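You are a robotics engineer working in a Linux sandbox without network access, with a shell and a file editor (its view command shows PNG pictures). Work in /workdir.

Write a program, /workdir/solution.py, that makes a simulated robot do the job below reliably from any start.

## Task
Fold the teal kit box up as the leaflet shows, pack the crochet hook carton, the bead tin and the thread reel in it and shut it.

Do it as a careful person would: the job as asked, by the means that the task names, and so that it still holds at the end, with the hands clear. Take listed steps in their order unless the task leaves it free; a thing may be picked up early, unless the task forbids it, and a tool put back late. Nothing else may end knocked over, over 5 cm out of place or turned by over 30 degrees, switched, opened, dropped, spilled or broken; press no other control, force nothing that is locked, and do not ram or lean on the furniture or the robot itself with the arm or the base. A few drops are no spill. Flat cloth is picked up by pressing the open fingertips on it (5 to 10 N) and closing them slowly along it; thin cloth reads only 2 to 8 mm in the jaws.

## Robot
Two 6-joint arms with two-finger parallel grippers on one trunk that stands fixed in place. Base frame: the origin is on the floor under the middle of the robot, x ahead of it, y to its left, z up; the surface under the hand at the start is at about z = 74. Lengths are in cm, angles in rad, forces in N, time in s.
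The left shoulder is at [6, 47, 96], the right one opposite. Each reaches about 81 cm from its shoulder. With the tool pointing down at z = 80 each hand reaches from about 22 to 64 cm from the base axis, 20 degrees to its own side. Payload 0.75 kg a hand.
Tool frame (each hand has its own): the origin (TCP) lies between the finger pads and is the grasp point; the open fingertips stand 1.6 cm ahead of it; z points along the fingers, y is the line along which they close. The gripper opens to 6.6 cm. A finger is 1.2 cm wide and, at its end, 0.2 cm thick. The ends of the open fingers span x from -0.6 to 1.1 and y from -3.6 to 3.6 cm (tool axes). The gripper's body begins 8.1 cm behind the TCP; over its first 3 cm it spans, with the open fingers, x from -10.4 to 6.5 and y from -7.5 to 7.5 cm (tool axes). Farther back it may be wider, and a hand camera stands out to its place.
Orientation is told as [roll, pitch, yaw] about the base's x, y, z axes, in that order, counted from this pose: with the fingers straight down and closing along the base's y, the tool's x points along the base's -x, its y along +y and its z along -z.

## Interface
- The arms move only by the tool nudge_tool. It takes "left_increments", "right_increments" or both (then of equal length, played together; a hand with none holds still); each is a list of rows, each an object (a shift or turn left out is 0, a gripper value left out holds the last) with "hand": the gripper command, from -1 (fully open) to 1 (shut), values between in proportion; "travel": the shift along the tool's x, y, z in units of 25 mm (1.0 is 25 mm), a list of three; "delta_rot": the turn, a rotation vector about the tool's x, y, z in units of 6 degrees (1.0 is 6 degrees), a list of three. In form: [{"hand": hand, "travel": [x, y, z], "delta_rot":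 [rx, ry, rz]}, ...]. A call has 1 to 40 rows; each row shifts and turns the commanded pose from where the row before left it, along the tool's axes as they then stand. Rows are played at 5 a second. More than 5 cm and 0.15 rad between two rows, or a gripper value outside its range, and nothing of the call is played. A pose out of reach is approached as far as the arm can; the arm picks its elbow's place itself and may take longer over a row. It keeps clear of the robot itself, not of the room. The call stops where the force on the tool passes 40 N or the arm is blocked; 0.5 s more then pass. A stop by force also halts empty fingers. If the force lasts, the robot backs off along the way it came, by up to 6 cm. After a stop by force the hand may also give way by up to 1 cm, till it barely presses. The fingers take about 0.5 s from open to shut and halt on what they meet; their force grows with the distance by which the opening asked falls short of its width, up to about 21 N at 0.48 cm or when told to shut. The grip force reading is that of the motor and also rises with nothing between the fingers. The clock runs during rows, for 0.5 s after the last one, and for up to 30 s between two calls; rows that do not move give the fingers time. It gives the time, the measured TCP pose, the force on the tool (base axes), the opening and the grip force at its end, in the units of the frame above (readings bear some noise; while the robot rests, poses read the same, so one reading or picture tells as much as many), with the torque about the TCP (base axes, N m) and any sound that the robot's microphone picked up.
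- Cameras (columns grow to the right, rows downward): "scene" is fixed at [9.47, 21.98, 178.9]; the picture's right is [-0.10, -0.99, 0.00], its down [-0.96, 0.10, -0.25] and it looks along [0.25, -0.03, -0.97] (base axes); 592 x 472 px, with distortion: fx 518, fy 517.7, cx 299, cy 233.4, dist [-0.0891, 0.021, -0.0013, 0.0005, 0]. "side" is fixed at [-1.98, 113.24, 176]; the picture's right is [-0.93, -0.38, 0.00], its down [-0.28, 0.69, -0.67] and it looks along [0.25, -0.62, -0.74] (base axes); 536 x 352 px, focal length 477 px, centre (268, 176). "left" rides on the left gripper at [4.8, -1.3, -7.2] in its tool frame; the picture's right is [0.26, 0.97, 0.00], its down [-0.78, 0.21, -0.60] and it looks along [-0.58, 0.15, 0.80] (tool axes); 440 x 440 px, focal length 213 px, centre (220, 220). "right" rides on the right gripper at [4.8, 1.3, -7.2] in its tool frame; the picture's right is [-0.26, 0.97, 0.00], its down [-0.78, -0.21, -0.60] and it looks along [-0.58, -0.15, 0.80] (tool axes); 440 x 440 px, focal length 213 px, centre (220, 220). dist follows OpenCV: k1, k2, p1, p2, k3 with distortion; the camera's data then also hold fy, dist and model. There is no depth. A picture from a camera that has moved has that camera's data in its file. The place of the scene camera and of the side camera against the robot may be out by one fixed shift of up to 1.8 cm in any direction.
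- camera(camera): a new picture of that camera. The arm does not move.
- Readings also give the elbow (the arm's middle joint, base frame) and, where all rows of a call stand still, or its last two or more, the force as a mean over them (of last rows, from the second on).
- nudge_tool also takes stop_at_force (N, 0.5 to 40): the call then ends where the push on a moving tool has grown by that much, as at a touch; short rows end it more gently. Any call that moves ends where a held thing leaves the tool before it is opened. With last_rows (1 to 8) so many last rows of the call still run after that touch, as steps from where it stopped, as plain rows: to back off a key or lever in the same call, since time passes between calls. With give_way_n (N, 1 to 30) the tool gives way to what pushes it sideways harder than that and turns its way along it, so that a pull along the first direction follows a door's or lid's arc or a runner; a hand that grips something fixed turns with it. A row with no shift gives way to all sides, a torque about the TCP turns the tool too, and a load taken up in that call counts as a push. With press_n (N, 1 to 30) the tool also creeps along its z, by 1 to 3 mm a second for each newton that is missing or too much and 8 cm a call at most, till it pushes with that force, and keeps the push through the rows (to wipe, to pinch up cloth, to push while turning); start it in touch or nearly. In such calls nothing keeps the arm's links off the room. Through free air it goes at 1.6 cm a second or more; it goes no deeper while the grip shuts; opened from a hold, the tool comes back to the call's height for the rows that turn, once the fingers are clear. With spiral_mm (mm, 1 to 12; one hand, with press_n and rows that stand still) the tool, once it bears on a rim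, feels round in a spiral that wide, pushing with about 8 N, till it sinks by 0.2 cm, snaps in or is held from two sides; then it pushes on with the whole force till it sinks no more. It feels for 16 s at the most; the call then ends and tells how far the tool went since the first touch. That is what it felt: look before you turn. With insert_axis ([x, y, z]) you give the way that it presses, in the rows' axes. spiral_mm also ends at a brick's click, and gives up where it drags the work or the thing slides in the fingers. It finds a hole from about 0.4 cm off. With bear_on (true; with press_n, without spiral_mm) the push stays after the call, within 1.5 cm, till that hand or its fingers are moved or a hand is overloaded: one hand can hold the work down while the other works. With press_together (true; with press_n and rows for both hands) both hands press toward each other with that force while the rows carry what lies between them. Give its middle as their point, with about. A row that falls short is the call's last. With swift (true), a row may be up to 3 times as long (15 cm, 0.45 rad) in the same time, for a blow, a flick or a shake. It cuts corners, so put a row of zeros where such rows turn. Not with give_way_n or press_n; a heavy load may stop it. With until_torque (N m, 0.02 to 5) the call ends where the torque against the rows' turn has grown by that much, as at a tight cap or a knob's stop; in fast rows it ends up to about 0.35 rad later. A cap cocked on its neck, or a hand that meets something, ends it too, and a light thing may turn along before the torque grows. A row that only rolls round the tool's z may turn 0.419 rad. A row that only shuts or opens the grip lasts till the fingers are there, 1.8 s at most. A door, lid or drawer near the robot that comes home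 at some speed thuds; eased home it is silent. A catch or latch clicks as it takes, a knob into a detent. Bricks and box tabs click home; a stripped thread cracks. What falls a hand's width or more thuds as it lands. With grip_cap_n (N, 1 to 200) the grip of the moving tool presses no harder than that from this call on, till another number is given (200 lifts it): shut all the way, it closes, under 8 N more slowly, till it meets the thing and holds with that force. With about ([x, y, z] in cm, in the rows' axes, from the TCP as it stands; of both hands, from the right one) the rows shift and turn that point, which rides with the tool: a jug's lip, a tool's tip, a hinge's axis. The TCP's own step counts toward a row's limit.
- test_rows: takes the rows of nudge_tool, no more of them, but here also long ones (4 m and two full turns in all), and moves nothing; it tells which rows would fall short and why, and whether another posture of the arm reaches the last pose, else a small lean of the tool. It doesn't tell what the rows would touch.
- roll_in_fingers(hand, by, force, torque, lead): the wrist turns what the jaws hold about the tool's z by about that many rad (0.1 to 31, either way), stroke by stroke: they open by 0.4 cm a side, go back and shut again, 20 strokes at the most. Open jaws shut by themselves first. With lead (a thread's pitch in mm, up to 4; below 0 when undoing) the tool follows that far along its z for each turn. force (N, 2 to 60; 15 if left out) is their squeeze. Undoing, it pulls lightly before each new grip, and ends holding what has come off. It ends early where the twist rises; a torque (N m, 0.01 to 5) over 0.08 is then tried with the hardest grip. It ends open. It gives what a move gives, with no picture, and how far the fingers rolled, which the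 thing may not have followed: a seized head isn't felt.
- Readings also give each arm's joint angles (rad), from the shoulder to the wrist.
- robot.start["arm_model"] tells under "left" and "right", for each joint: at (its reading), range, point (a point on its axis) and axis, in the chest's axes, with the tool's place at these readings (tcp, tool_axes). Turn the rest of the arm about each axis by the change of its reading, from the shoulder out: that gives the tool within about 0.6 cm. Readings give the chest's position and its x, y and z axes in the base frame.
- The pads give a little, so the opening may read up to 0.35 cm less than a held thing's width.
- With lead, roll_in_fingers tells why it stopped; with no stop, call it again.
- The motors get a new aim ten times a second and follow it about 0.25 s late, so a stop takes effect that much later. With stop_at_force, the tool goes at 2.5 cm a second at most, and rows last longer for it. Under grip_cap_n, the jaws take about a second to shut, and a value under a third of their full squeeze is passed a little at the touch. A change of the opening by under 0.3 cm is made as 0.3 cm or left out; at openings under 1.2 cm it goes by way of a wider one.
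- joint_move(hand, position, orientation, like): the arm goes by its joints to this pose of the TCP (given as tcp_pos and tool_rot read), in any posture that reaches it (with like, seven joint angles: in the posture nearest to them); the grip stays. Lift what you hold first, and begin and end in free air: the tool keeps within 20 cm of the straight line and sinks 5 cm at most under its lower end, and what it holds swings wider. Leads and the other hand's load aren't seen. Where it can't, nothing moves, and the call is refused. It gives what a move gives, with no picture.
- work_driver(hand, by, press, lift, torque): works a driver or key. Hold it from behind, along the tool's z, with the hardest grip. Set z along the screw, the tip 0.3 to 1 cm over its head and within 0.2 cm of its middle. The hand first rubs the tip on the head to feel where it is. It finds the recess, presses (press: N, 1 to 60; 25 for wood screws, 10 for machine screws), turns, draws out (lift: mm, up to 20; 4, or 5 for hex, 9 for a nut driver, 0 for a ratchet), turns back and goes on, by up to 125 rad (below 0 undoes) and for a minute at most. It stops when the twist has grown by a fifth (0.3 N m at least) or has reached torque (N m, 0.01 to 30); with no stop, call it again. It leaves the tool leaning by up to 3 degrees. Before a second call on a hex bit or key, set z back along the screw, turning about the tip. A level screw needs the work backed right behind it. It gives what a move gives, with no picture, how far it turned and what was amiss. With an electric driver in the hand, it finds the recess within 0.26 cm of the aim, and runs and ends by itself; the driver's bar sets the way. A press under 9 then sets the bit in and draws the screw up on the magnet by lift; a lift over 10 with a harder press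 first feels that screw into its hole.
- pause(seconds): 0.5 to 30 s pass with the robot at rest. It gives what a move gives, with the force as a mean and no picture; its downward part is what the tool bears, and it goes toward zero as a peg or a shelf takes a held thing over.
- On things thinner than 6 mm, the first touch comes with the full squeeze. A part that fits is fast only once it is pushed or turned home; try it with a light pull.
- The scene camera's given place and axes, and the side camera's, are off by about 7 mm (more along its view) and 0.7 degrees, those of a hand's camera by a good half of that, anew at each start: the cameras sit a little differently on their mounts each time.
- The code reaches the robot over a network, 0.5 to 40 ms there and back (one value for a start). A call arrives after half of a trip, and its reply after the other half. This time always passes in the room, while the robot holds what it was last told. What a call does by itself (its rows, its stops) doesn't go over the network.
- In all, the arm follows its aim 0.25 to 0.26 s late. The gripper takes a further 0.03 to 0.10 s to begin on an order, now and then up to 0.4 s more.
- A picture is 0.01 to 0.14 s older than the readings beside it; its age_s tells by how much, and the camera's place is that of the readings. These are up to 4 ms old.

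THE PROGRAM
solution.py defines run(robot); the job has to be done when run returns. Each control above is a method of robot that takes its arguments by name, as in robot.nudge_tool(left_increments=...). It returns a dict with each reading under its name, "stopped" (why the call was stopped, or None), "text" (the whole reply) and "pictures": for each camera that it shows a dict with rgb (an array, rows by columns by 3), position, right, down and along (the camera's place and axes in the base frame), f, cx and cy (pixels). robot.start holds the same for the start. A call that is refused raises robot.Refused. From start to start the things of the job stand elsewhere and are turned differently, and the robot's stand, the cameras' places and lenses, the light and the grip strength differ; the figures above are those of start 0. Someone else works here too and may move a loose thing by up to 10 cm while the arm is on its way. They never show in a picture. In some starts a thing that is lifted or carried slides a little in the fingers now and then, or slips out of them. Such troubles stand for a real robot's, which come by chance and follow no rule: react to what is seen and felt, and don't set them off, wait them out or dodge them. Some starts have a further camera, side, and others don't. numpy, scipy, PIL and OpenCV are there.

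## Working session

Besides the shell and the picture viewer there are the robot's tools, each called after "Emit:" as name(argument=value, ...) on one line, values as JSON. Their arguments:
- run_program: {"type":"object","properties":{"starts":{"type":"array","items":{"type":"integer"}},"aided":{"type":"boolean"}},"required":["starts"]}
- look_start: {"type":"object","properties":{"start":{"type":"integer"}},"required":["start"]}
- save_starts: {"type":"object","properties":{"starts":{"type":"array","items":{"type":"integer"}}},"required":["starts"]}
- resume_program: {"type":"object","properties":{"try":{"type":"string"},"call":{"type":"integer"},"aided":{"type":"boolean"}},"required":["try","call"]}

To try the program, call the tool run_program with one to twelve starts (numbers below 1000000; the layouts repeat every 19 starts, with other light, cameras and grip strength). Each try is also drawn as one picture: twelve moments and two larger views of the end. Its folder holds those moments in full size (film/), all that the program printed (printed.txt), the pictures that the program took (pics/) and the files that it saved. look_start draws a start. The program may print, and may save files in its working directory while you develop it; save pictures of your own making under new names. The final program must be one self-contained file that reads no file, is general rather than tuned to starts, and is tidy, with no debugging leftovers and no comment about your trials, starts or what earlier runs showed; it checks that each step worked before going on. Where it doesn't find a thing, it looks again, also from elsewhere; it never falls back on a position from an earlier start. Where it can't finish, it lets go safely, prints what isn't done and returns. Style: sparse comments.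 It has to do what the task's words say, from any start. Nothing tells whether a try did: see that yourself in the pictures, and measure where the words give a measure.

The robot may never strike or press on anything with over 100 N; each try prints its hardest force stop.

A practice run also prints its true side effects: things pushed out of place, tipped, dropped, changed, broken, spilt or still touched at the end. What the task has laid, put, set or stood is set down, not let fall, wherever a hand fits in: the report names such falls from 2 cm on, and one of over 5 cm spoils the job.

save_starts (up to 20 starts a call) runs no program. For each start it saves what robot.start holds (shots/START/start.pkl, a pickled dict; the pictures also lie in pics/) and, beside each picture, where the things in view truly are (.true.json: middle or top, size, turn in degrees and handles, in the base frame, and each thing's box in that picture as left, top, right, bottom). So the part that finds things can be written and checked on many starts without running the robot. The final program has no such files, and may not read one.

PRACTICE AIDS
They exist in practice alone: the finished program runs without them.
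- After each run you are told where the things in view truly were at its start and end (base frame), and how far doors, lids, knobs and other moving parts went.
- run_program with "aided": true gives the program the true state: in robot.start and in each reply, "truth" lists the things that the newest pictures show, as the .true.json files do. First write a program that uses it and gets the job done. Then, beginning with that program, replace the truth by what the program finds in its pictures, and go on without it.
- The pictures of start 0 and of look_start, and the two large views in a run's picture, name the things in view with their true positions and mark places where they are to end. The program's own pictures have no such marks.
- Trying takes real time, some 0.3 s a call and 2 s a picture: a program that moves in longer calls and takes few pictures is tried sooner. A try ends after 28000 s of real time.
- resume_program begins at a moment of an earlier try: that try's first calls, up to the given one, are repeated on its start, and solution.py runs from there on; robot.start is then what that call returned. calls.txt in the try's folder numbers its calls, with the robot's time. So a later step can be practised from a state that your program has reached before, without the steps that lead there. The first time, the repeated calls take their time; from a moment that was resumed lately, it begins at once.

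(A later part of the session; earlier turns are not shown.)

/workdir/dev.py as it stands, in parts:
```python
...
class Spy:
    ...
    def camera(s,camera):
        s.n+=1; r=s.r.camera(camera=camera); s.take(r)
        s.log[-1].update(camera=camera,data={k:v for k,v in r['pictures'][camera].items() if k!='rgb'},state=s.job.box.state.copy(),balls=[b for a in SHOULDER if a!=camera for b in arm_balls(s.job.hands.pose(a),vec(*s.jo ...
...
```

View /tmp/m.png

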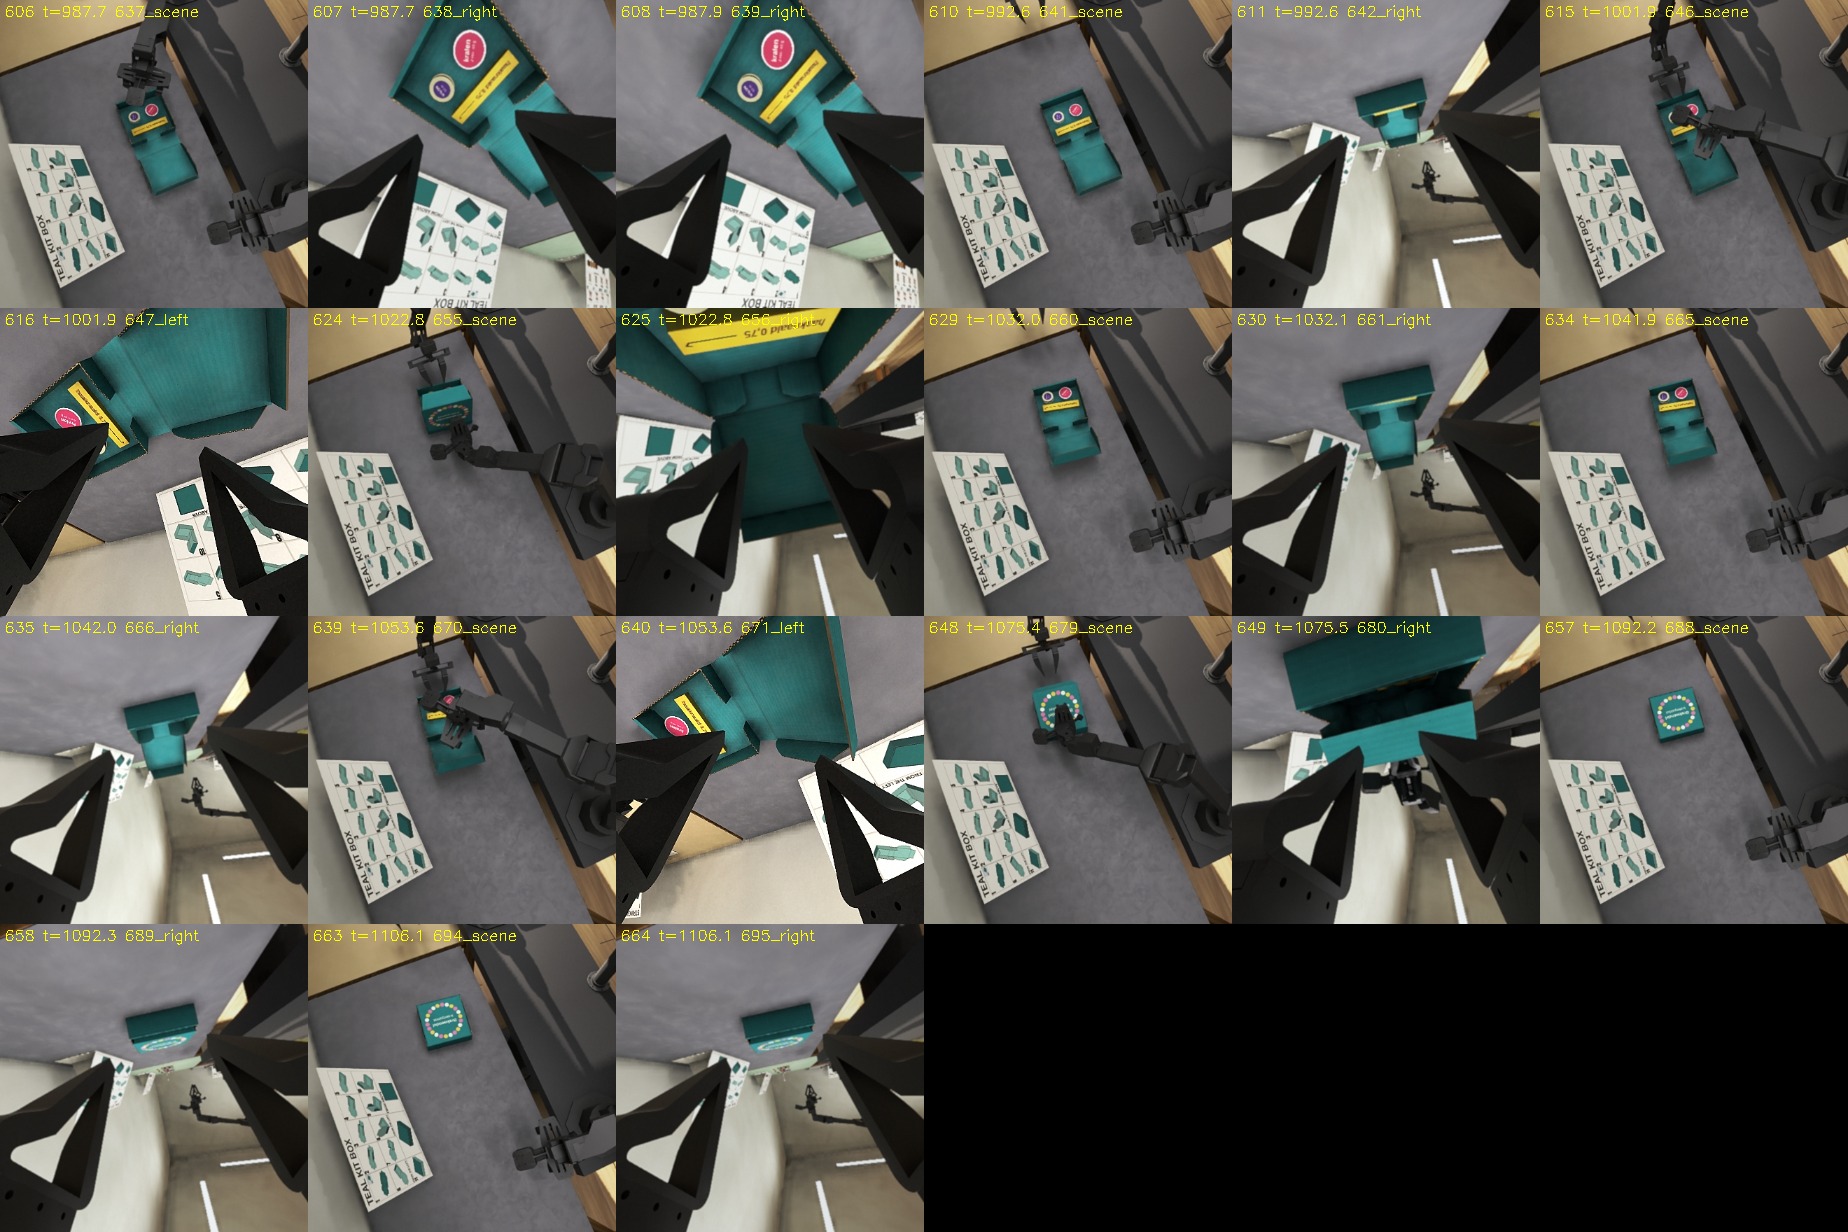

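```bash
cd /workdir && cat src/c_track.py && cat dev.py && cat t_lid2.py && cat recal.py
```

```text
# ---------------------------------------------------------------- tracking the box and the arms' errors

class Fit:
    """Matches the box to several pictures at once.

    It varies z: for each picture a shift and a turn of the box before the camera, and then the loose folds.
    """

    def __init__(self, tracker, pictures):
        self.tracker, self.pictures, self.first_fold = tracker, pictures, 6 * len(pictures)
        self.loose = [tracker.index[name][0] for name in FOLDS if tracker.spread(name) > 1.8]
        self.sights = [tracker.sight(picture, tracker.state) for picture in pictures]
        self.pivots = [vec(0, 0, np.clip(t[2], 12, 200)) for _, t in self.sights]
        self.prior = self.linearised(tracker.state)[2]
        self.precision, self.z = np.linalg.inv(self.prior), np.zeros(len(self.prior))

    def coordinates(self, state):
        parts = []
        for picture, (R0, t0), pivot in zip(self.pictures, self.sights, self.pivots):
            R, t = self.tracker.sight(picture, state)
            S = R @ R0.T
            parts += [t - pivot - S @ (t0 - pivot), np.degrees(turn_of(S))]
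        return np.concatenate(parts + [(state - self.tracker.state)[self.loose]])

    def linearised(self, state):
        """z at a state, its derivative by the state, and its covariance with the play in the arms."""
        here = self.coordinates(state)
        H = np.column_stack([self.coordinates(state + d) - here for d in np.eye(len(state)) * .01]) / .01
        return here, H, H @ (self.tracker.P + np.diag(self.tracker.play ** 2)) @ H.T

    def view(self, n, z):
        (R, t), pivot, shift, S = self.sights[n], self.pivots[n], z[6 * n:][:3], turned(np.radians(z[6 * n + 3:][:3]))
        state = self.tracker.state.copy()
        state[self.loose] += z[self.first_fold:]
        return S @ R, S @ (t - pivot) + pivot + shift, self.tracker.angles(state)

    def residual(self, n, z, level):
        picture = self.pictures[n]
        return picture.residual(*self.view(n, z), level if picture.camera in SHOULDER else max(level // 2, 2))

    def cost(self, z, level):
        return z @ self.precision @ z + sum(np.square(self.residual(n, z, level)).sum() for n in range(len(self.pictures)))

    def descend(self, level, rounds):
        """Gauss-Newton on pictures that are level times smaller. Returns the information that they hold."""
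        cost, unit_steps = self.cost(self.z, level), np.eye(len(self.z))
        for _ in range(rounds):
            information, slope = np.zeros_like(self.prior), self.precision @ self.z
            for n, picture in enumerate(self.pictures):
                own = np.r_[6 * n:6 * n + 6, self.first_fold:len(self.z)]
                cm = .35 * level * self.pivots[n][2] / picture.K[0, 0]
                steps = np.minimum(cm * np.r_[1, 1, 2, 5, 5, 3, [10] * len(self.loose)], 6)
                J = np.stack([self.residual(n, self.z + d, level) - self.residual(n, self.z - d, level)
                              for d in steps[:, None] * unit_steps[own]]) / np.float32(2 * steps[:, None])
                information[np.ix_(own, own)] += J @ J.T
                slope[own] += J @ self.residual(n, self.z, level)
            start, before, dz = self.z, cost, -np.linalg.solve(information + self.precision, slope)
            for stride in (.3, 1, 2, 4):
                trial = self.cost(start + stride * dz, level)
                if trial >= cost:
                    break
                self.z, cost = start + stride * dz, trial
            if before - cost < .5:
                break
        return information

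    def scan(self, level):
        """Tries each fold that is little known at all of its likely angles."""
        for i in range(self.first_fold, len(self.z)):
            reach = 2.5 * np.sqrt(self.prior[i, i])
            if reach > 10:
                trials = np.tile(self.z, (2 * int(reach / 4) + 2, 1))
                trials[1:, i] = np.linspace(-reach, reach, len(trials) - 1)
                self.z = min(trials, key=lambda z: self.cost(z, level))

    def solve(self):
        blur = min(4 * np.sqrt(np.trace(self.prior[6 * n:, 6 * n:][:2, :2])) * picture.K[0, 0] / self.pivots[n][2]
                   for n, picture in enumerate(self.pictures))
        for level in (32, 16):
            if 3 * level < blur:
                self.descend(level, 5)
        for level in (8, 4):
            self.scan(level)
            self.descend(level, 7)
        return self.descend(2, 4)

    def misfit(self):
        """The worst shares of missing and of surplus teal, and how unlikely z is."""
        shares = [picture.misfit(picture.render(*self.view(n, self.z))) for n, picture in enumerate(self.pictures)]
        return np.r_[np.max(shares, 0), self.z @ self.precision @ self.z]


class Tracker:
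    """A Kalman filter over the box's pose, its folds, the joints' offsets and the cameras' mounts."""

    # for each unknown, its spread at the start and its play from picture to picture
    UNKNOWNS = {'x': ([9], [0]), 'y': ([9], [0]), 'yaw': ([30], [0]), **{name: ([.05], [0]) for name in FOLDS},
                'scene': ([1.2] * 3 + [.7] * 3, [.07] * 3 + [.03] * 3),
                **{hand: ([1.2, 1.2, 1.2, 3.5, 2.5, 2.5, .4, .4, .5, .3, .3, .3],
                          [.1, .1, .1, .3, .25, .25, .06, .06, .06, .1, .1, .1]) for hand in SHOULDER}}

    def __init__(self):
        self.spreads, self.play = (np.concatenate(part) for part in zip(*self.UNKNOWNS.values()))
        owners = np.array([name for name, (spreads, _) in self.UNKNOWNS.items() for _ in spreads])
        self.index = {name: np.flatnonzero(owners == name) for name in self.UNKNOWNS}
        self.mounts, self.cost = {}, 0.0
        self.restart((0, 0))

    def restart(self, centre):
        self.P = np.diag(self.spreads ** 2)
        self.state = np.r_[centre, np.zeros(len(self.P) - 2)]

    def __getitem__(self, name):
        return float(self.state[self.index[name][0]])

    def spread(self, name):
        return float(np.sqrt(self.P[self.index[name][0], self.index[name][0]]))

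    def expect(self, name, value, spread):
        i = self.index[name][0]
        self.state[i], self.P[i], self.P[:, i] = value, 0, 0
        self.P[i, i] = spread ** 2

    def guess(self, values):
        for name, (value, spread) in values.items():
            self.expect(name, value, spread)

    def loosen(self, name, spread):
        self.expect(name, self[name], np.hypot(self.spread(name), spread))

    def jostle(self, shift=1.1, turn=2.5):
        for name, spread in (('x', shift), ('y', shift), ('yaw', turn)):
            self.loosen(name, spread)

    def doubt(self):
        self.jostle(2, 6)
        for name in FOLDS:
            if abs(self[name]) > 3:
                self.expect(name, self[name], max(self.spread(name), 10))

    def settle(self, camera):
        """Takes a camera's calibration as final."""
        self.P[self.index[camera]], self.P[:, self.index[camera]] = 0, 0

    def offsets(self, hand):
        return np.radians(self.state[self.index[hand][:6]])

    @staticmethod
    def angles(state):
        return tuple(state[3:3 + len(FOLDS)])

    def corners(self):
        return folded(self.angles(self.state))[0]

    def height(self):
        return self.corners()[..., 2].max()

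    def direction(self, u, v, h=0.0):
        return about(UP, self['yaw']) @ vec(u, v, h)

    def point(self, u, v, h=0.0):
        return vec(self['x'], self['y'], TABLE) + self.direction(u, v, h)

    def eye(self, picture, state=None):
        """The camera's true place and axes."""
        error = (self.state if state is None else state)[self.index[picture.camera]]
        place, axes = picture.place + error[-6:-3], picture.axes
        if picture.camera in SHOULDER:
            p, R = forward(picture.camera, picture.joints + np.radians(error[:6]))
            place, axes = self.mounts[picture.camera]
            place, axes = p + R @ (place + error[-6:-3]), axes @ R.T
        return place, turned(np.radians(error[-3:])) @ axes

    def sight(self, picture, state):
        """Rotation and shift from the box's axes to the camera's."""
        place, axes = self.eye(picture, state)
        return axes @ about(UP, state[2]), axes @ (vec(state[0], state[1], TABLE) - place)

    def expected(self, picture):
        return picture.render(*self.sight(picture, self.state), self.angles(self.state))

    def fit_fingertips(self, hand, pictures):
        """Corrects a hand camera's mount by where it sees the open fingertips."""
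        gray = np.float32(np.percentile([p.rgb.max(2) for p in pictures], 70, axis=0))
        rows = self.index[hand][6:]

        def pixel(point, error):
            place, axes = self.mounts[hand]
            return pictures[0].pixels(turned(np.radians(error[3:])) @ axes @ (point - place - error[:3]))

        for side in (-1, 1):
            tip, error = vec(.25, 3.46 * side, 1.6), self.state[rows]
            expected = pixel(tip, error)
            along = unit(expected - pixel(vec(.25, 3.9 * side, -.5), error))
            corner = np.int32(expected) - 45
            patch = cv2.resize(gray[corner[1]:corner[1] + 90, corner[0]:corner[0] + 90], None, fx=3, fy=3)
            dark, light = np.percentile(patch, [8, 60])
            _, labels, stats, _ = cv2.connectedComponentsWithStats(np.uint8(patch <= dark + .4 * (light - dark)))
            finger = (np.argwhere(labels == 1 + stats[1:, 4].argmax())[:, ::-1] + .5) / 3 - .5 + corner
            seen = np.mean([finger[(finger @ about(UP, a)[:2, :2] @ along).argmax()] for a in (-42, 42)], 0)
            H = np.zeros((2, len(self.state)))
            H[:, rows] = np.column_stack([pixel(tip, error + d) - expected for d in np.eye(6) * .01]) / .01
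            inverse_spread = np.linalg.inv(H @ self.P @ H.T + np.eye(2))
            if (seen - expected) @ inverse_spread @ (seen - expected) < 16:
                gain = self.P @ H.T @ inverse_spread
                self.state += gain @ (seen - expected)
                self.P -= gain @ H @ self.P

    def screen(self, picture):
        """Leaves out of a picture what the robot's platform covers and the print on the lid."""
        place, axes = self.eye(picture)
        picture.cover((np.array([(-30, -70, 77), (20.5, -70, 77), (20.5, 70, 77), (-30, 70, 77)]) - place) @ axes.T)
        R, t = self.sight(picture, self.state)
        lid, normal = (part[list(PANELS).index('lid')] @ R.T for part in folded(self.angles(self.state))[:2])
        if normal @ (lid[0] + t) > 0:
            picture.cover(.84 * lid[:4] + .16 * lid[:4].mean(0) + t)

    def observe(self, *pictures):
        """Fits the box to pictures of one moment, each from another camera. Returns whether it fitted."""
        for picture in pictures:
            self.screen(picture)
        useful = [picture for picture in pictures if (self.expected(picture) * picture.known).sum() > 1500]
        if not useful:
            return False
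        fit = Fit(self, useful)
        information = fit.solve()
        if (fit.misfit() > (.2, .15, 35 + 10 * len(useful))).any():
            return False
        state = self.state
        for _ in range(3):
            here, H, prior = fit.linearised(state)
            gain, precision = self.P @ H.T, np.linalg.inv(prior)
            state = self.state + gain @ precision @ (fit.z - here + H @ (state - self.state))
        # the pictures left out count too, so that the costs of different guesses compare
        rest = [picture.residual(*self.sight(picture, state), self.angles(state), 2) for picture in pictures if picture not in useful]
        self.state, self.cost = state, fit.cost(fit.z, 2) + sum(part @ part for part in rest)
        self.P -= gain @ (precision - precision @ np.linalg.inv(precision + information) @ precision) @ gain.T
        self.P = (self.P + self.P.T) / 2
        return True

    def search(self, picture, turns):
        """Moves the estimate to where the box's outline, turned by one of the turns, matches a picture best."""
        plan = Plan()
        eye = self.eye(picture)
        found = plan.of(picture, (1.4 * picture.teal - .4) * picture.known, *eye)
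        shape = plan.of(picture, self.expected(picture), *eye)
        centre = ((vec(self['x'], self['y']) - plan.low) * plan.per_cm)[::-1]
        best = None
        for turn in turns:
            warp = cv2.getRotationMatrix2D(tuple(centre), turn, 1)
            warp[:, 2] += 80 - centre
            score = cv2.filter2D(found, -1, cv2.warpAffine(shape, warp, (161, 161)), borderType=cv2.BORDER_CONSTANT)
            if best is None or score.max() > best[0]:
                best = score.max(), plan.xy[np.unravel_index(score.argmax(), score.shape)], turn
        _, (x, y), turn = best
        self.guess({'x': (x, 2), 'y': (y, 2), 'yaw': (self['yaw'] + turn, 4)})


# ================================================================ dev layer
import pickle, traceback, glob, time
DEV = dict(resume=None, first=0, last=99, verbose=0)
#OPTS
NAMES={'left side':'near side','right side':'far side','left front ear':'near front ear','right front ear':'far front ear','left back ear':'near back ear','right back ear':'far back ear','front wall':'front','wall top':'top','inner wall':'inner','back wall':'back','lid':'lid','lid flap':'flap','left lid wing':'near wing','right lid wing':'far wing','crochet hook carton':'carton','bead tin':'tin','thread reel':'reel','box':'box'}
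def short(k): return {'flap':'fl','front':'fw','back':'bw','inner':'iw'}.get(k) or ''.join(w[0] for w in k.split())
class Spy:
    def __init__(s,robot): s.r=robot; s.start=robot.start; s.Refused=robot.Refused; s.n=0; s.log=[]; s.T={}; s.text=[]; s.job=None; s.tag=''; s.misses=[]; s.looks=[]; s.bias=np.zeros(3); s.take(robot.start)
    def take(s,r):
        for t in r.get('truth') or []:
            k=t['name'].replace('teal kit box ','').replace('teal kit ','')
            if k in NAMES: s.T[NAMES[k]]=dict(t,n=s.n)
        e=dict(r,n=s.n,tag=s.tag); e.pop('pictures',None); s.log.append(e)
    def say(s,*a): s.text.append('%3d '%s.n+' '.join(map(str,a)))
    def angles(s,fresh=False):
        if 'box' not in s.T: return ''
        b=s.T['box']; return ' '.join('%s=%.0f'%(short(k),s.T[k]['now']) for k in FOLDS if k in s.T and abs(s.T[k]['now'])>.5 and (not fresh or s.T[k]['n']==s.n))+' box %s %s t%s'%(b['centre'],b['yaw'],b['tilt'])
    def nudge_tool(s,**k):
        s.n+=1
        try: r=s.r.nudge_tool(**k)
        except s.Refused as e: s.say('REFUSED',e); raise
        s.take(r); H=s.job.hands; keep=H.reading; H.reading=r; out=''
        for a in SHOULDER:
            if a+'_increments' in k:
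                tip=about(UP,-s.job.box['yaw'])@(H.tip(a)-s.job.box.point(0,0)); out+=' %s%d (%.2f %.2f %.2f) g%.2f/%.0f F%s'%(a[0].upper(),len(k[a+'_increments']),*tip,r[a+'_finger_gap'],r[a+'_gripper_force'],np.round(r[a+'_contact_force']).astype(int).tolist())
        H.reading=keep
        extra=[l[:110] for l in r['text'].split('\n') if not l.startswith(('left_','right_','chest','time_s','left joints','right joints','stops so far'))]
        s.say('  .',s.tag,out,s.angles(1),*(['>>']+extra if extra else [])); return r
    def camera(s,camera):
        s.n+=1; r=s.r.camera(camera=camera); s.take(r)
        s.log[-1].update(camera=camera,data={k:v for k,v in r['pictures'][camera].items() if k!='rgb'},state=s.job.box.state.copy(),balls=[b for a in SHOULDER if a!=camera for b in arm_balls(s.job.hands.pose(a),vec(*s.job.hands.reading[a+'_elbow']),a)],open=camera in SHOULDER and s.job.hands.gap(camera)>6.1,joints=s.job.hands.joints(camera) if camera in SHOULDER else None); return r
    def pause(s,seconds): s.n+=1; r=s.r.pause(seconds=seconds); s.take(r); return r
def traced(cls,name):
    f=getattr(cls,name)
    def g(self,*a,**k):
        old=SPY.tag; SPY.tag=name
        if name not in ('travel','stow'): SPY.say(name,*[np.round(x,1).tolist() if isinstance(x,np.ndarray) else x for x in a if isinstance(x,(str,int,float,np.ndarray,Spot))])
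        try: return f(self,*a,**k)
        except Setback as e:
            if not getattr(e,'said',0): SPY.say('SETBACK',name,e); e.said=1; SPY.trouble.append('%d %s: %s'%(SPY.n,name,e))
            raise
        finally: SPY.tag=old
    setattr(cls,name,g)
for c,names in ((Hands,'travel'),(Bench,'slide_box carry find_things drag_blank'),(Folder,'lever_up overbend twist_ear crease_front roll_front_over press_home sweep_ear bear_on_front hold_down bring_lid_over tuck_flap press_lid')):
    for n in names.split():
        if hasattr(c,n): traced(c,n)
_observe=Tracker.observe; _misfit=Fit.misfit; _trim=Hands.trim
def misfit(self): SPY.quality=q=_misfit(self); return q
def trim(self,hand):
    p,a=self.pose(hand),self.aim[hand]; e=p.p-a.p; r=np.degrees(np.linalg.norm(turn_of(p.R@a.R.T))); SPY.misses.append((SPY.n,hand,*e,r))
    if np.linalg.norm(e)>.6 or r>1.5: SPY.say('  MISS',hand,e.round(2),'%.1f'%r)
    _trim(self,hand)
def observe(self,*pictures):
    loose=[k for k in FOLDS if self.spread(k)>1.8]; SPY.quality=(9,9,9); before=self.state.copy(),self.P.copy(); ok=_observe(self,*pictures); T=SPY.T; e=''; fix=[]
    SPY.looks.append(dict(n=SPY.n,before=before,ok=ok,pictures=[p.number for p in pictures]))
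    if 'box' in T:
        true=vec(*T['box']['centre'][:2],T['box']['yaw']); d=self.state[:3]-true
        if self.P[-1,-1]>0: SPY.bias=d*(1,1,0)
        d=d-SPY.bias; e='d(%.2f %.2f %.1f) '%tuple(d)
        if self.P[-1,-1]==0 and DEV.get('net'):
            if np.hypot(*d[:2])>.7 or abs(d[2])>2.5: fix.append('pose')
            fix+=[k for k in FOLDS if k in T and T[k]['n']>SPY.n-4 and self.spread(k)<4.5 and abs(T[k]['now']-self[k])>(16 if 'ear' in k or k in('top','inner') else 9)]
    SPY.say('  SEE' if ok else '  BLIND',''.join(p.camera[0] for p in pictures),'q%.2f %.2f %.0f'%tuple(SPY.quality),'c%.0f'%self.cost,'(%.1f %.1f %.0f)'%(self['x'],self['y'],self['yaw']),e+' '.join('%s %.0f~%.0f%s'%(short(k),self[k],self.spread(k),'[%.0f]'%T[k]['now'] if k in T else '') for k in loose),'NET '+' '.join(map(short,fix)) if fix and ok else '')
    if fix and ok:
        SPY.trouble.append('%d net %s'%(SPY.n,','.join(map(short,fix))))
        for k,v in zip(('x','y','yaw'),true+SPY.bias): self.expect(k,v,.2)
        for k in fix:
            if k!='pose': self.expect(k,T[k]['now'],1)
    return ok
_picture=Hands.picture
def picture(self,camera): p=_picture(self,camera); p.number=SPY.n; return p
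Tracker.observe,Fit.misfit,Hands.trim,Hands.picture=observe,misfit,trim,picture
_note=Bench.note_things
def note(self,picture,names=KINDS,*a):
    shown=_note(self,picture,names,*a); SPY.say('  THINGS',picture.camera[0],*['%s %s h%.0f %s'%(n,self.things[n].xy.round(1),self.things[n].heading,(self.things[n].xy-SPY.T[n]['centre'][:2]).round(1) if n in SPY.T else '') if n in shown else n+' UNSEEN' for n in names]); return shown
Bench.note_things=note
_attempt=Job.attempt
def attempt(self,step):
    k=[s for _,s in Job.STEPS].index(step); H=self.hands; H.robot=None
    SPY.marks[k]=SPY.n,pickle.dumps((self.box.state,self.box.P,self.box.mounts,{n:tuple(s) for n,s in self.things.items()},{a:tuple(w) for a,w in H.command.items()},{a:tuple(w) for a,w in H.aim.items()},H.load,H.lag,H.clear,{k:v for k,v in H.reading.items() if k!='pictures'},SPY.T,SPY.bias)); H.robot=SPY
    if k>DEV['last']: raise KeyboardInterrupt
    SPY.say('==',k,Job.STEPS[k][0]); n=SPY.n
    try: return _attempt(self,step)
    finally: SPY.say('-- calls',SPY.n-n,SPY.angles()); SPY.summary.append('%d@%d'%(k,n))
Job.attempt=attempt
def run(robot):
    global SPY
    SPY=Spy(robot); SPY.marks={}; SPY.summary=[]; SPY.trouble=[]; job=SPY.job=Job.__new__(Job); t0=time.time()
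    if DEV['resume']:
        H=job.hands=Hands.__new__(Hands); B=job.box=Tracker(); H.robot,H.tracker,H.pressing,H.heard=SPY,B,{},''
        found=[(np.abs(np.array(pickle.loads(b)[9]['left_tcp_pos']+pickle.loads(b)[9]['right_tcp_pos'])-np.r_[robot.start['left_tcp_pos'],robot.start['right_tcp_pos']]).sum()+abs(pickle.loads(b)[9]['time_s']-robot.start['time_s'])/20,k,n,b,f) for f in glob.glob('/workdir/runs/%s/marks.pkl'%DEV['resume']) for k,(n,b) in pickle.load(open(f,'rb')).items() if k==DEV['first']]
        err,_,SPY.n,blob,f=min(found); print('resumed',f.split('/')[-2],'%.2f'%err)
        B.state,B.P,B.mounts,things,cmd,aim,H.load,H.lag,H.clear,H.reading,SPY.T,SPY.bias=pickle.loads(blob)
        job.things={n:Spot(*s) for n,s in things.items()}; job.set_down=set(job.things); H.command={a:Way(*w) for a,w in cmd.items()}; H.aim={a:Way(*w) for a,w in aim.items()}
    else: job.__init__(SPY)
    job.STEPS=Job.STEPS[DEV['first']:]
    try: job.work()
    except KeyboardInterrupt: pass
    except Exception: print(traceback.format_exc()[-900:])
    finally:
        open('trace.txt','w').write('\n'.join(SPY.text)+'\n'); pickle.dump(SPY.log,open('log.pkl','wb')); pickle.dump(SPY.marks,open('marks.pkl','wb')); pickle.dump((SPY.looks,SPY.misses),open('looks.pkl','wb'))
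        print(' '.join(SPY.summary),'calls',SPY.n,'%.0fs'%(time.time()-t0)); print('; '.join(SPY.trouble)[:500]); print(SPY.angles())
import sys, pickle, os, copy, subprocess, numpy as np, replay_cal as C
from multiprocessing import Pool
END = {152: (40.4, -2.2, 1), 153: (38.4, -.6, 0), 154: (40.3, -.4, 0), 155: (38.9, -.6, 0), 156: (39.2, -.3, 0), 157: (39.5, -.2, 2), 158: (38, -1, -1), 159: (38, -1.7, 1), 160: (38.9, -1.4, 0), 161: (39.6, -.7, 0)}
G = [{'back': (88, 2), 'lid': (90, 6), 'flap': (86, 4)}, {'back': (88, 3), 'lid': (62, 8), 'flap': (77, 8)},
     {'back': (16, 7), 'lid': (7, 7), 'flap': (78, 7)}, {'back': (45, 12), 'lid': (36, 12), 'flap': (77, 8)}]
def one(k):
    run = f'097_start{k}'; out = [str(k)]
    if not os.path.exists(f'v/cal_{run}.pkl'): subprocess.run(['python3', 'recal.py', run], capture_output=True)
    fs = C.pics(run); pairs = [(a, b) for a, b in zip(fs, fs[1:]) if 'scene' in a and 'right' in b][-(9 if k == 159 else 4):]
    for sol in ('old/solution_097.py', 'solution.py'):
        S = C.load(sol); B = S.Tracker(); B.state, B.P, B.mounts, clear = pickle.load(open(f'v/cal_{run}.pkl', 'rb')); x, y, yaw = END[k]
        walls = [e + p for e in ('near', 'far') for p in (' side', ' front ear', ' back ear', ' wing')]
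        B.guess({'front': (90, 1), 'top': (93, 1), 'inner': (87, 1), **{n: (90, 1) for n in walls}, 'x': (x, 1.3), 'y': (y, 1.3), 'yaw': (yaw, 2.5)})
        things = {'carton': S.Spot(B.point(0, 3.5)[:2], yaw), 'tin': S.Spot(B.point(-3.8, -2)[:2], 0), 'reel': S.Spot(B.point(3.8, -2.2)[:2], 0)}
        line = []
        for pair in pairs:
            ps = [C.picture(S, B, f) for f in pair]; ps[1].known *= clear['right']; fits = []
            for p in ps: p.hide([(S.vec(*xy, 75), S.KINDS[n].width / 2 + .5) for n, s in things.items() for xy in S.spine(n, s)], *B.eye(p))
            for i, g in enumerate(G):
                t = copy.deepcopy(B); t.guess(g)
                if t.observe(*ps): fits.append((t.cost, i, round(t['back']), round(t['lid'])))
            line.append('%d:%d/%d' % min(fits)[1:] if fits else 'none')
        out.append(' '.join(line))
    return ' | '.join(out)
if __name__ == '__main__':
    with Pool(4) as p: print('\n'.join(p.map(one, END)))
"""recal.py RUN: offline calibration of a final-build run -> /workdir/v/cal_RUN.pkl"""
import sys, pickle, numpy as np, replay_cal as C
S = C.load('old/solution_087.py'); fs = C.pics(sys.argv[1])
box = S.Tracker(); box.mounts = C.mounts(S); clear = {}
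scene = C.picture(S, box, fs[0]); box.restart(S.FOLDING_PLACE); box.search(scene, range(-80, 81, 4)); print(box.observe(scene))
for k in (1, 8):
    ps = [C.picture(S, box, f) for f in fs[k:k + 7]]; hand = ps[0].camera; print([p.camera for p in ps])
    box.fit_fingertips(hand, ps)
    clear[hand] = np.float32(1 - np.uint8(np.median([p.known for p in ps], 0) < .5))
    for p in ps: p.known *= clear[hand]
    print([box.observe(p) for p in ps], box.state[:3].round(2), box.state[box.index[hand]].round(1))
for c in ('scene', 'left', 'right'): box.settle(c)
pickle.dump((box.state, box.P, box.mounts, clear), open(f'/workdir/v/cal_{sys.argv[1]}.pkl', 'wb'))
```

```bash
cd /workdir
sed -n 280,300p src/g_fold.py; cat x_stuck_lib.py; cat src/e_hands.py
cat > solution.py <<'E'
def run(robot):
    s = robot.start
    print({k: s[k] for k in ('time_s', 'left_tcp_pos', 'right_tcp_pos', 'left_contact_force', 'right_contact_force')}, s.get('stopped'))
    for cam in ('left', 'right', 'scene'):
        r = robot.camera(camera=cam)
    for t in r['truth']:
        if t['name'] in ('teal kit box', 'bead tin', 'thread reel', 'crochet hook carton') or 'lid' in t['name'] or 'back wall' in t['name']:
            print(t['name'], t['centre'], t.get('yaw'), t.get('tilt'), t.get('now'))
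E
```

```text
        sprung = {'front': (55, 25), 'top': (35, 15), 'inner': (75, 25), **{name: (88, 5) for name in walls}}
        self.check(('right',), 0, -5, 'front', guesses=[locked if 'click' in hands.heard else sprung])
        if box['front'] < 82 or self.angle('inner') < 160:
            raise Setback('the inner wall has not locked')
        box.guess(locked)

    def from_outside(self):
        return frame(self.box.direction(0, sin(58), -cos(58)), self.box.direction(-1, 0))

    def bear_on_front(self):
        """Leans on the top of the front wall with the flanks of the right fingers."""
        box, R = self.box, self.from_outside()
        touch = Way(box.point(0, -8.2, 5.55) - R @ vec(1.35, 0, .2), R, 4)
        self.hands.travel('right', shifted(touch, box.direction(0, -.7, 2)))
        self.hands.move('right', shifted(touch, box.direction(0, -.7)), touch._replace(force=box.direction(0, 5, -14)), step=.5)

    def leave_front(self):
        touch = self.hands.aim['right']._replace(force=np.zeros(3))
        self.hands.move('right', touch, shifted(touch, .8 * UP), shifted(touch, self.box.direction(0, -4.5, 1.5)))

    def sweep_ear(self, end):


def restore(robot, pressed):
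    global SPY
    SPY = Spy(robot); SPY.marks = {}; SPY.summary = []; SPY.trouble = []; job = SPY.job = Job.__new__(Job)
    B = job.box = Tracker(); B.state, B.P, B.mounts, clear = pickle.load(open('/workdir/v/cal_087_start146.pkl', 'rb'))
    H = job.hands = Hands(SPY, B); H.clear = clear; job.set_down = set(); job.surveys = 1
    job.things = {'carton': Spot(vec(50.9, -24.2), 90), 'tin': Spot(vec(33.8, -25.9), 0), 'reel': Spot(vec(57.8, -23.8), 0)}
    walls = [END[end] + part for end in END for part in (' side', ' front ear', ' back ear')]
    B.guess({'front': (90, 1), 'top': (93, 1), 'inner': (87, 1), **{name: (90, 1) for name in walls},
             'x': (38.8, .3), 'y': (-2.1, .3), 'yaw': (7, .5), 'far wing': (14, 1)})
    y = H.pose('left').R[:, 1]; out = unit(y * FLAT) * np.sign(y[0])
    c = Crease('left', B.point(8.25, 23.5), out); place = vec(c.tip(H, -1)[0], CARD)
    if pressed:
        H.aim['left'] = w = c.inner(place, 45, H.gap('left'), vec(0, -11.9))
        H.commanded('left', c.inner(place, 38, H.gap('left'), vec(0, -11.9)))
        H.command['left'] = H.commanded('left', w)._replace(gap=None); H.aim['left'] = w._replace(gap=None)
    return job, H, B, c, place


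def report(job, label):
    H = job.hands; H.picture('right'); H.picture('scene'); T = SPY.T
    print(label, 'box', T['box']['centre'], T['box']['yaw'], 'tilt', T['box']['tilt'], 'fw', T.get('far wing', {}).get('now'), 'tip h %.2f' % (H.tip('left')[2] - TABLE), np.round(H.reading['left_contact_force']), H.gap('left'))
    return T['box']['tilt'] > 5


def finish():
    open('trace.txt', 'w').write('\n'.join(SPY.text) + '\n')
# ---------------------------------------------------------------- moving the arms

def tool_axes(angles):
    return Rotation.from_euler('xyz', angles).as_matrix() @ np.diag([-1.0, 1, -1])


def pieces(start, end, step, turn):
    return int(np.ceil(max(1e-3, np.linalg.norm(end.p - start.p) / step, np.linalg.norm(end.force - start.force) / 4,
                           np.degrees(np.linalg.norm(turn_of(start.R.T @ end.R))) / turn) - 1e-6))


def blend(start, end, share):
    return Way(start.p + (end.p - start.p) * share, start.R @ turned(turn_of(start.R.T @ end.R) * share),
               start.gap if end.gap is None else end.gap, start.force + (end.force - start.force) * share)


def in_steps(starts, ways, step, turn):
    """Cuts the hands' ways into equally many short steps."""
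    paths = {hand: [starts[hand]] for hand in ways}
    for k in range(max(map(len, ways.values()))):
        legs = {hand: (paths[hand][-1], way[min(k, len(way) - 1)]) for hand, way in ways.items()}
        n = max(pieces(*leg, step, turn) for leg in legs.values())
        for hand, leg in legs.items():
            paths[hand] += [blend(*leg, (i + 1) / n) for i in range(n)]
    return {hand: path[1:] for hand, path in paths.items()}


def row(start, end):
    values = {'travel': (start.R.T @ (end.p - start.p) / 2.5).tolist(),
              'delta_rot': (np.degrees(turn_of(start.R.T @ end.R)) / 6).tolist()}
    return values if end.gap is None else {**values, 'hand': float(np.clip(1 - 2 * end.gap / OPEN, -1, 1))}


def raised(hand, way, height):
    """The waypoint lifted to a height over the table and drawn in to where the arm reaches."""
    p = vec(*way.p[:2], max(way.p[2], TABLE + height))
    while np.linalg.norm(p - TOOL * way.R[:, 2] - SHOULDER[hand]) > 58:
        p = p + .5 * unit((SHOULDER[hand] - p + TOOL * way.R[:, 2]) * FLAT)
    return Way(p, way.R, way.gap)


def swing(hand, start, end):
    """A straight way on which the wrist turns joint by joint, so never through a limit."""
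    first, last = inverse(hand, start.p, start.R), inverse(hand, end.p, end.R)
    if first is None or last is None:
        raise Setback(f'a place is beyond the {hand} arm')
    shares = np.linspace(0, 1, int(np.abs(last - first).max() / .3) + 2)[1:-1]
    way = [Way(start.p + (end.p - start.p) * k, forward(hand, first + (last - first) * k)[1], end.gap) for k in shares]
    return [raised(hand, pose, 0) for pose in way] + [end]


def swing_load(hand, start, end, underside, height):
    """A swing that keeps a load's underside, given in tool axes, a height over the table while the wrist tips it."""
    return [raised(hand, way, height - (underside @ way.R[2]).min()) for way in swing(hand, start, end)[:-1]] + [end]


def arm_balls(pose, elbow, hand):
    """Balls that cover an arm, as (centre, radius)."""
    gripper = [(.3, y, z, r) for y, z, r in ((-3.6, .3, 1.8), (0, 0, 2), (3.6, .3, 1.8), (-4, -3.5, 2.9), (0, -4, 3), (4, -3.5, 2.9),
                                           (-5.8, -8, 3.3), (0, -8.5, 5), (5.8, -8, 3.3), (0, -13, 5.2), (0, -17, 5.2))]
    balls = [(pose.p + pose.R @ ball[:3], ball[3]) for ball in gripper + [(-7.5, 0, -11.5, 4.5), (5, 0, -8, 3.2)]]
    links = np.vstack([np.linspace(pose.p - TOOL * pose.R[:, 2], elbow, 8), np.linspace(elbow, SHOULDER[hand], 6)])
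    return balls + list(zip(links, np.linspace(5, 8, len(links))))


class Hands:
    """Moves the hands through true poses, allowing for the joints' offsets, friction and give."""

    def __init__(self, robot, tracker):
        self.robot, self.tracker, self.reading = robot, tracker, robot.start
        self.command, self.aim, self.load, self.lag = {}, {}, {}, {}
        self.pressing, self.clear, self.heard = {}, {}, ''
        for hand in SHOULDER:
            self.resync(hand)

    def read(self, hand):
        return Way(vec(*self.reading[hand + '_tcp_pos']), tool_axes(self.reading[hand + '_tool_rot']))

    def joints(self, hand):
        return inverse(hand, *self.read(hand)[:2])

    def pose(self, hand):
        return Way(*forward(hand, self.joints(hand) + self.tracker.offsets(hand)))

    def tip(self, hand, y=0.0, x=.25):
        pose = self.pose(hand)
        return pose.p + pose.R @ vec(x, y, 1.6)

    def gap(self, hand):
        return self.reading[hand + '_finger_gap']

    def resync(self, hand):
        self.command[hand], self.aim[hand] = self.read(hand), self.pose(hand)
        self.load[hand], self.lag[hand] = self.joints(hand), np.zeros(6)

    def trim(self, hand):
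        """Corrects the record of the command, which every stop upsets, by where the free hand has come to rest."""
        pose, aim, command = self.pose(hand), self.aim[hand], self.command[hand]
        self.command[hand] = Way(command.p + pose.p - aim.p, pose.R @ aim.R.T @ command.R)

    def commanded(self, hand, way):
        """The pose to command next so that the hand arrives at a waypoint."""
        q = inverse(hand, way.p, way.R)
        if q is None or q[1] > 1.23 or not .1 < q[4] < 2.2 or abs(q[5]) > 3.05:
            raise Setback(f'a place is beyond the {hand} arm')
        q = q - self.tracker.offsets(hand)
        load = q + wind_up(hand, q, way.force)
        self.lag[hand] = np.clip(self.lag[hand] - 8 * wrap(load - self.load[hand]), *friction_band(q))
        self.load[hand] = load
        return Way(*forward(hand, load - self.lag[hand]), way.gap)

    def play(self, paths, options):
        """Plays the steps. Returns the number of the step at which the robot stopped, or None."""
        rows, owners, commands = {hand: [] for hand in paths}, [], dict(self.command)
        for k in range(len(next(iter(paths.values())))):
            aims = {hand: [self.commanded(hand, path[k])] for hand, path in paths.items()}
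            for hand, steps in in_steps(commands, aims, 4.9, 8.3).items():
                rows[hand] += [row(a, b) for a, b in zip([commands[hand]] + steps, steps)]
                commands[hand] = steps[-1]._replace(gap=None)
            owners += [k] * len(steps)
        for first in range(0, len(owners), 40):
            calls = {hand + '_increments': its[first:first + 40] for hand, its in rows.items()}
            self.reading = self.robot.nudge_tool(**calls, **options)
            text = self.reading['text']
            self.heard += ' '.join(re.findall(r'heard: (.*)', text))
            stop = re.search(r'stopped in row (\d+)', text) or re.search(r'out of reach.*?row (\d+)', text)
            if stop or self.reading['stopped']:
                for hand in SHOULDER if self.reading['stopped'] else paths:
                    self.resync(hand)
                return owners[min(first + int(stop[1] if stop else 1), len(owners)) - 1]
        self.command = commands
        self.aim.update({hand: path[-1]._replace(gap=None) for hand, path in paths.items()})
        return None

    def go(self, ways, step=2.0, turn=4.6, cap=None, tries=3):
        """Moves each hand along its way, and takes the way up again after a stop. Returns whether it got to the end."""
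        options = {} if cap is None else {'grip_cap_n': cap}
        for hand, way in ways.items():
            self.pressing.pop(hand, None)
            if way[-1].force.any():
                self.pressing[hand] = way[-1]
        for _ in range(tries):
            slack = {hand: [way] for hand, way in self.pressing.items() if not self.aim[hand].force.any()}
            paths = in_steps(self.aim, {**slack, **ways}, step, turn)
            stop = self.play(paths, options)
            if stop is None:
                return True
            ways, options = {hand: paths[hand][stop:] for hand in ways}, {}
        return False

    def move(self, hand, *way, **options):
        return self.go({hand: way}, **options)

    def approach(self, hand, *way, cap=None, tries=2):
        """Moves quickly through free air."""
        if not self.move(hand, *way, way[-1], step=4, turn=7.4, cap=cap, tries=tries):
            raise Setback(f'the {hand} arm was held up')
        self.trim(hand)

    def travel(self, hand, *way, height=8):
        """Goes to a way's start over the top of everything on the table, and then along it."""
        height = max(height, self.tracker.height() + 4.5)
        start, end = raised(hand, self.aim[hand], height), raised(hand, way[0], height)
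        self.approach(hand, start, *swing(hand, start, end), *way, cap=200)

    def park(self, hand, pose):
        if pieces(self.aim[hand], pose, 2.5, 8) > 1 or self.gap(hand) < OPEN - .5:
            self.travel(hand, pose, height=14)

    def stow(self, hand):
        p = SHOULDER[hand] * (0, .95, 0) + vec(29, 0, 98)
        self.park(hand, Way(p, leaning(hand, p, 0), OPEN))

    def picture(self, camera):
        data = self.robot.camera(camera=camera)['pictures'][camera]
        picture = Picture(camera, data, self.joints(camera) if camera in SHOULDER else None)
        for hand in SHOULDER:
            if hand != camera:
                picture.hide(arm_balls(self.pose(hand), vec(*self.reading[hand + '_elbow']), hand), *self.tracker.eye(picture))
            elif self.gap(hand) > OPEN - .5:
                picture.known *= self.clear.get(hand, 1)
        return picture


class Crease:
    """A fold line as one hand works on it. Places are (out, h): across the line and up from the table."""

    def __init__(self, hand, origin, outward, pitch=0, sign=None):
        self.hand, self.origin, self.outward, self.pitch = hand, origin, outward, pitch
        along = cross(UP, outward)
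        self.along = along * np.sign(along @ (SHOULDER[hand] - origin))
        self.sign = sign or np.sign(cross(UP, origin - SHOULDER[hand]) @ outward)
        self.corner = .25 if not pitch else .8 if self.axes(0)[2, 0] < 0 else -.3

    def axes(self, roll):
        """Tool axes with the jaws across the line and the hand rolled inward."""
        body = cos(self.pitch) * (UP * cos(roll) - self.outward * sin(roll)) + sin(self.pitch) * self.along
        return frame(-body, self.sign * (self.outward * cos(roll) + UP * sin(roll)))

    def middle(self, place, roll, gap=None, force=(0, 0), y=0.0):
        return tip_at(self.origin + self.outward * place[0] + UP * place[1], self.axes(roll), gap,
                      self.outward * force[0] + UP * force[1], self.sign * y, self.corner)

    def inner(self, place, roll, span, force=(0, 0), squeeze=0.0):
        return self.middle(place, roll, span - squeeze, force, -span / 2)

    def outer(self, place, roll, span):
        return self.middle(place, roll, span, y=span / 2)

    def tip(self, hands, side):
        """Where the inner (-1) or the outer (1) fingertip is."""
        offset = hands.tip(self.hand, side * self.sign * hands.gap(self.hand) / 2, self.corner) - self.origin
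        return vec(offset @ self.outward, offset[2])

    def roll(self, hands):
        return np.degrees(np.arcsin(self.sign * hands.pose(self.hand).R[2, 1]))
```

Emit:
resume_program(try="098_start162", call=618, aided=true)

```text
start 162: the program ran to its end; ended at 1013 s after 3 calls; force stops 0; side effects: kit box roll is still touched; kit box back is still touched; picture: runs/099_start162/film.png
truly, at the start (base frame, cm): teal kit box middle [47.3, 21.6, 74.1], turned 9.0 degrees; crochet hook carton middle [46.5, -18.3, 74.8], turned -16.0 degrees; teal kit box inside top [47.3, 21.7, 74.2], turned 9.0 degrees; bead tin middle [31.2, -8.3, 74.9], turned -99.0 degrees; thread reel middle [49.9, -4.6, 74.9], turned -127.0 degrees; teal kit box left front ear middle [37.9, 8.8, 74.1], turned to -0.0 degrees (shut 90.0, open 0.0); teal kit box left side middle [36.1, 19.8, 74.1], turned to -0.0 degrees (shut 90.0, open 0.0); teal kit box front wall middle [49.1, 10.6, 74.1], turned to -0.0 degrees (shut 90.0, open 0.0); teal kit box wall top middle [49.5, 7.7, 74.1], turned to -0.0 degrees (shut 90.0, open 0.0); teal kit box inner wall middle [50.0, 4.8, 74.1], turned to -0.0 degrees (shut 90.0, open 0.0); teal kit box left back ear middle [34.4, 30.8, 74.1], turned to 0.0 degrees (shut 90.0, open 0.0); teal kit box back wall middle [45.5, 32.6, 74.1], turned to -0.0 degrees (shut 90.0, open 0.0); teal kit box right front ear middle [60.2, 12.4, 74.1], turned to -0.0 degrees (shut 90.0, open 0.0); teal kit box right side middle [58.5, 23.4, 74.1], turned to -0.0 degrees (shut 90.0, open 0.0); teal kit box left lid wing middle [33.5, 42.0, 74.1], turned to 0.0 degrees (shut 90.0, open 0.0); teal kit box right back ear middle [56.7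, 34.3, 74.1], turned to 0.0 degrees (shut 90.0, open 0.0)
truly, at the end (base frame, cm): teal kit box middle [38.8, -0.2, 74.1], turned 0.0 degrees; crochet hook carton middle [38.5, 3.1, 75.0], turned 0.0 degrees; teal kit box inside top [38.8, -0.1, 74.2], turned 0.0 degrees; bead tin middle [35.4, -2.6, 75.1], turned -145.0 degrees; thread reel middle [42.6, -2.5, 75.1], turned -104.0 degrees; teal kit box wall top middle [38.8, -8.4, 79.5], turned to 96.2 degrees (shut 90.0, open 0.0); teal kit box back wall middle [38.8, 8.2, 76.8], turned to 90.4 degrees (shut 90.0, open 0.0); teal kit box front wall middle [38.8, -8.6, 76.8], turned to 90.6 degrees (shut 90.0, open 0.0); teal kit box inner wall middle [38.8, -8.2, 76.8], turned to 84.1 degrees (shut 90.0, open 0.0); teal kit box right back ear middle [44.5, 8.0, 76.8], turned to 90.4 degrees (shut 90.0, open 0.0); teal kit box left back ear middle [33.1, 8.0, 76.8], turned to 90.3 degrees (shut 90.0, open 0.0); teal kit box left front ear middle [33.1, -8.4, 76.8], turned to 90.1 degrees (shut 90.0, open 0.0); teal kit box right front ear middle [44.5, -8.4, 76.8], turned to 90.1 degrees (shut 90.0, open 0.0); teal kit box lid middle [38.8, 6.7, 87.5], turned to 10.2 degrees (shut 90.0, open 0.0); teal kit box right lid wing middle [47.0, 4.5, 87.4], turned to 92.3 degrees (shut 90.0, open 0.0); teal kit box left side middle [30.2, -0.2, 76.8], turned to 89.8 degrees (shut 90.0, open 0.0)
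truly, parts that move: teal kit box left front ear turns from 90 (shut) to 0 (open) degrees: -0 at the start, -27.7 to 161.1 on the way, 90.1 at the end; teal kit box left side turns from 90 (shut) to 0 (open) degrees: -0 at the start, -0 to 150.3 on the way, 89.8 at the end; teal kit box front wall turns from 90 (shut) to 0 (open) degrees: -0 at the start, -0.2 to 90.6 on the way, 90.6 at the end; teal kit box wall top turns from 90 (shut) to 0 (open) degrees: -0 at the start, -0.1 to 96.3 on the way, 96.2 at the end; teal kit box inner wall turns from 90 (shut) to 0 (open) degrees: -0 at the start, -0.2 to 136.2 on the way, 84.1 at the end; teal kit box left back ear turns from 90 (shut) to 0 (open) degrees: 0 at the start, -27.7 to 91.2 on the way, 90.3 at the end; teal kit box back wall turns from 90 (shut) to 0 (open) degrees: -0 at the start, -9.6 to 90.4 on the way, 90.4 at the end; teal kit box right front ear turns from 90 (shut) to 0 (open) degrees: -0 at the start, -38 to 158.1 on the way, 90.1 at the end
{'time_s': 1013.3, 'left_tcp_pos': [39.25, 9.9, 79.45], 'right_tcp_pos': [38.03, -8.08, 80.8], 'left_contact_force': [-7.6, 9.2, 6.0], 'right_contact_force': [-1.8, -10.5, 25.2]} None
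teal kit box [38.8, -0.2, 74.1] 0.0 0 None
crochet hook carton [38.5, 3.1, 75.0] 0.0 0 None
bead tin [35.4, -2.6, 75.1] -145.0 0 None
thread reel [42.6, -2.5, 75.1] -104.0 0 None
teal kit box back wall [38.8, 8.2, 76.8] None None 90.4
teal kit box lid [38.8, 6.7, 87.5] None None 10.2
teal kit box right lid wing [47.0, 4.5, 87.4] None None 92.3
```

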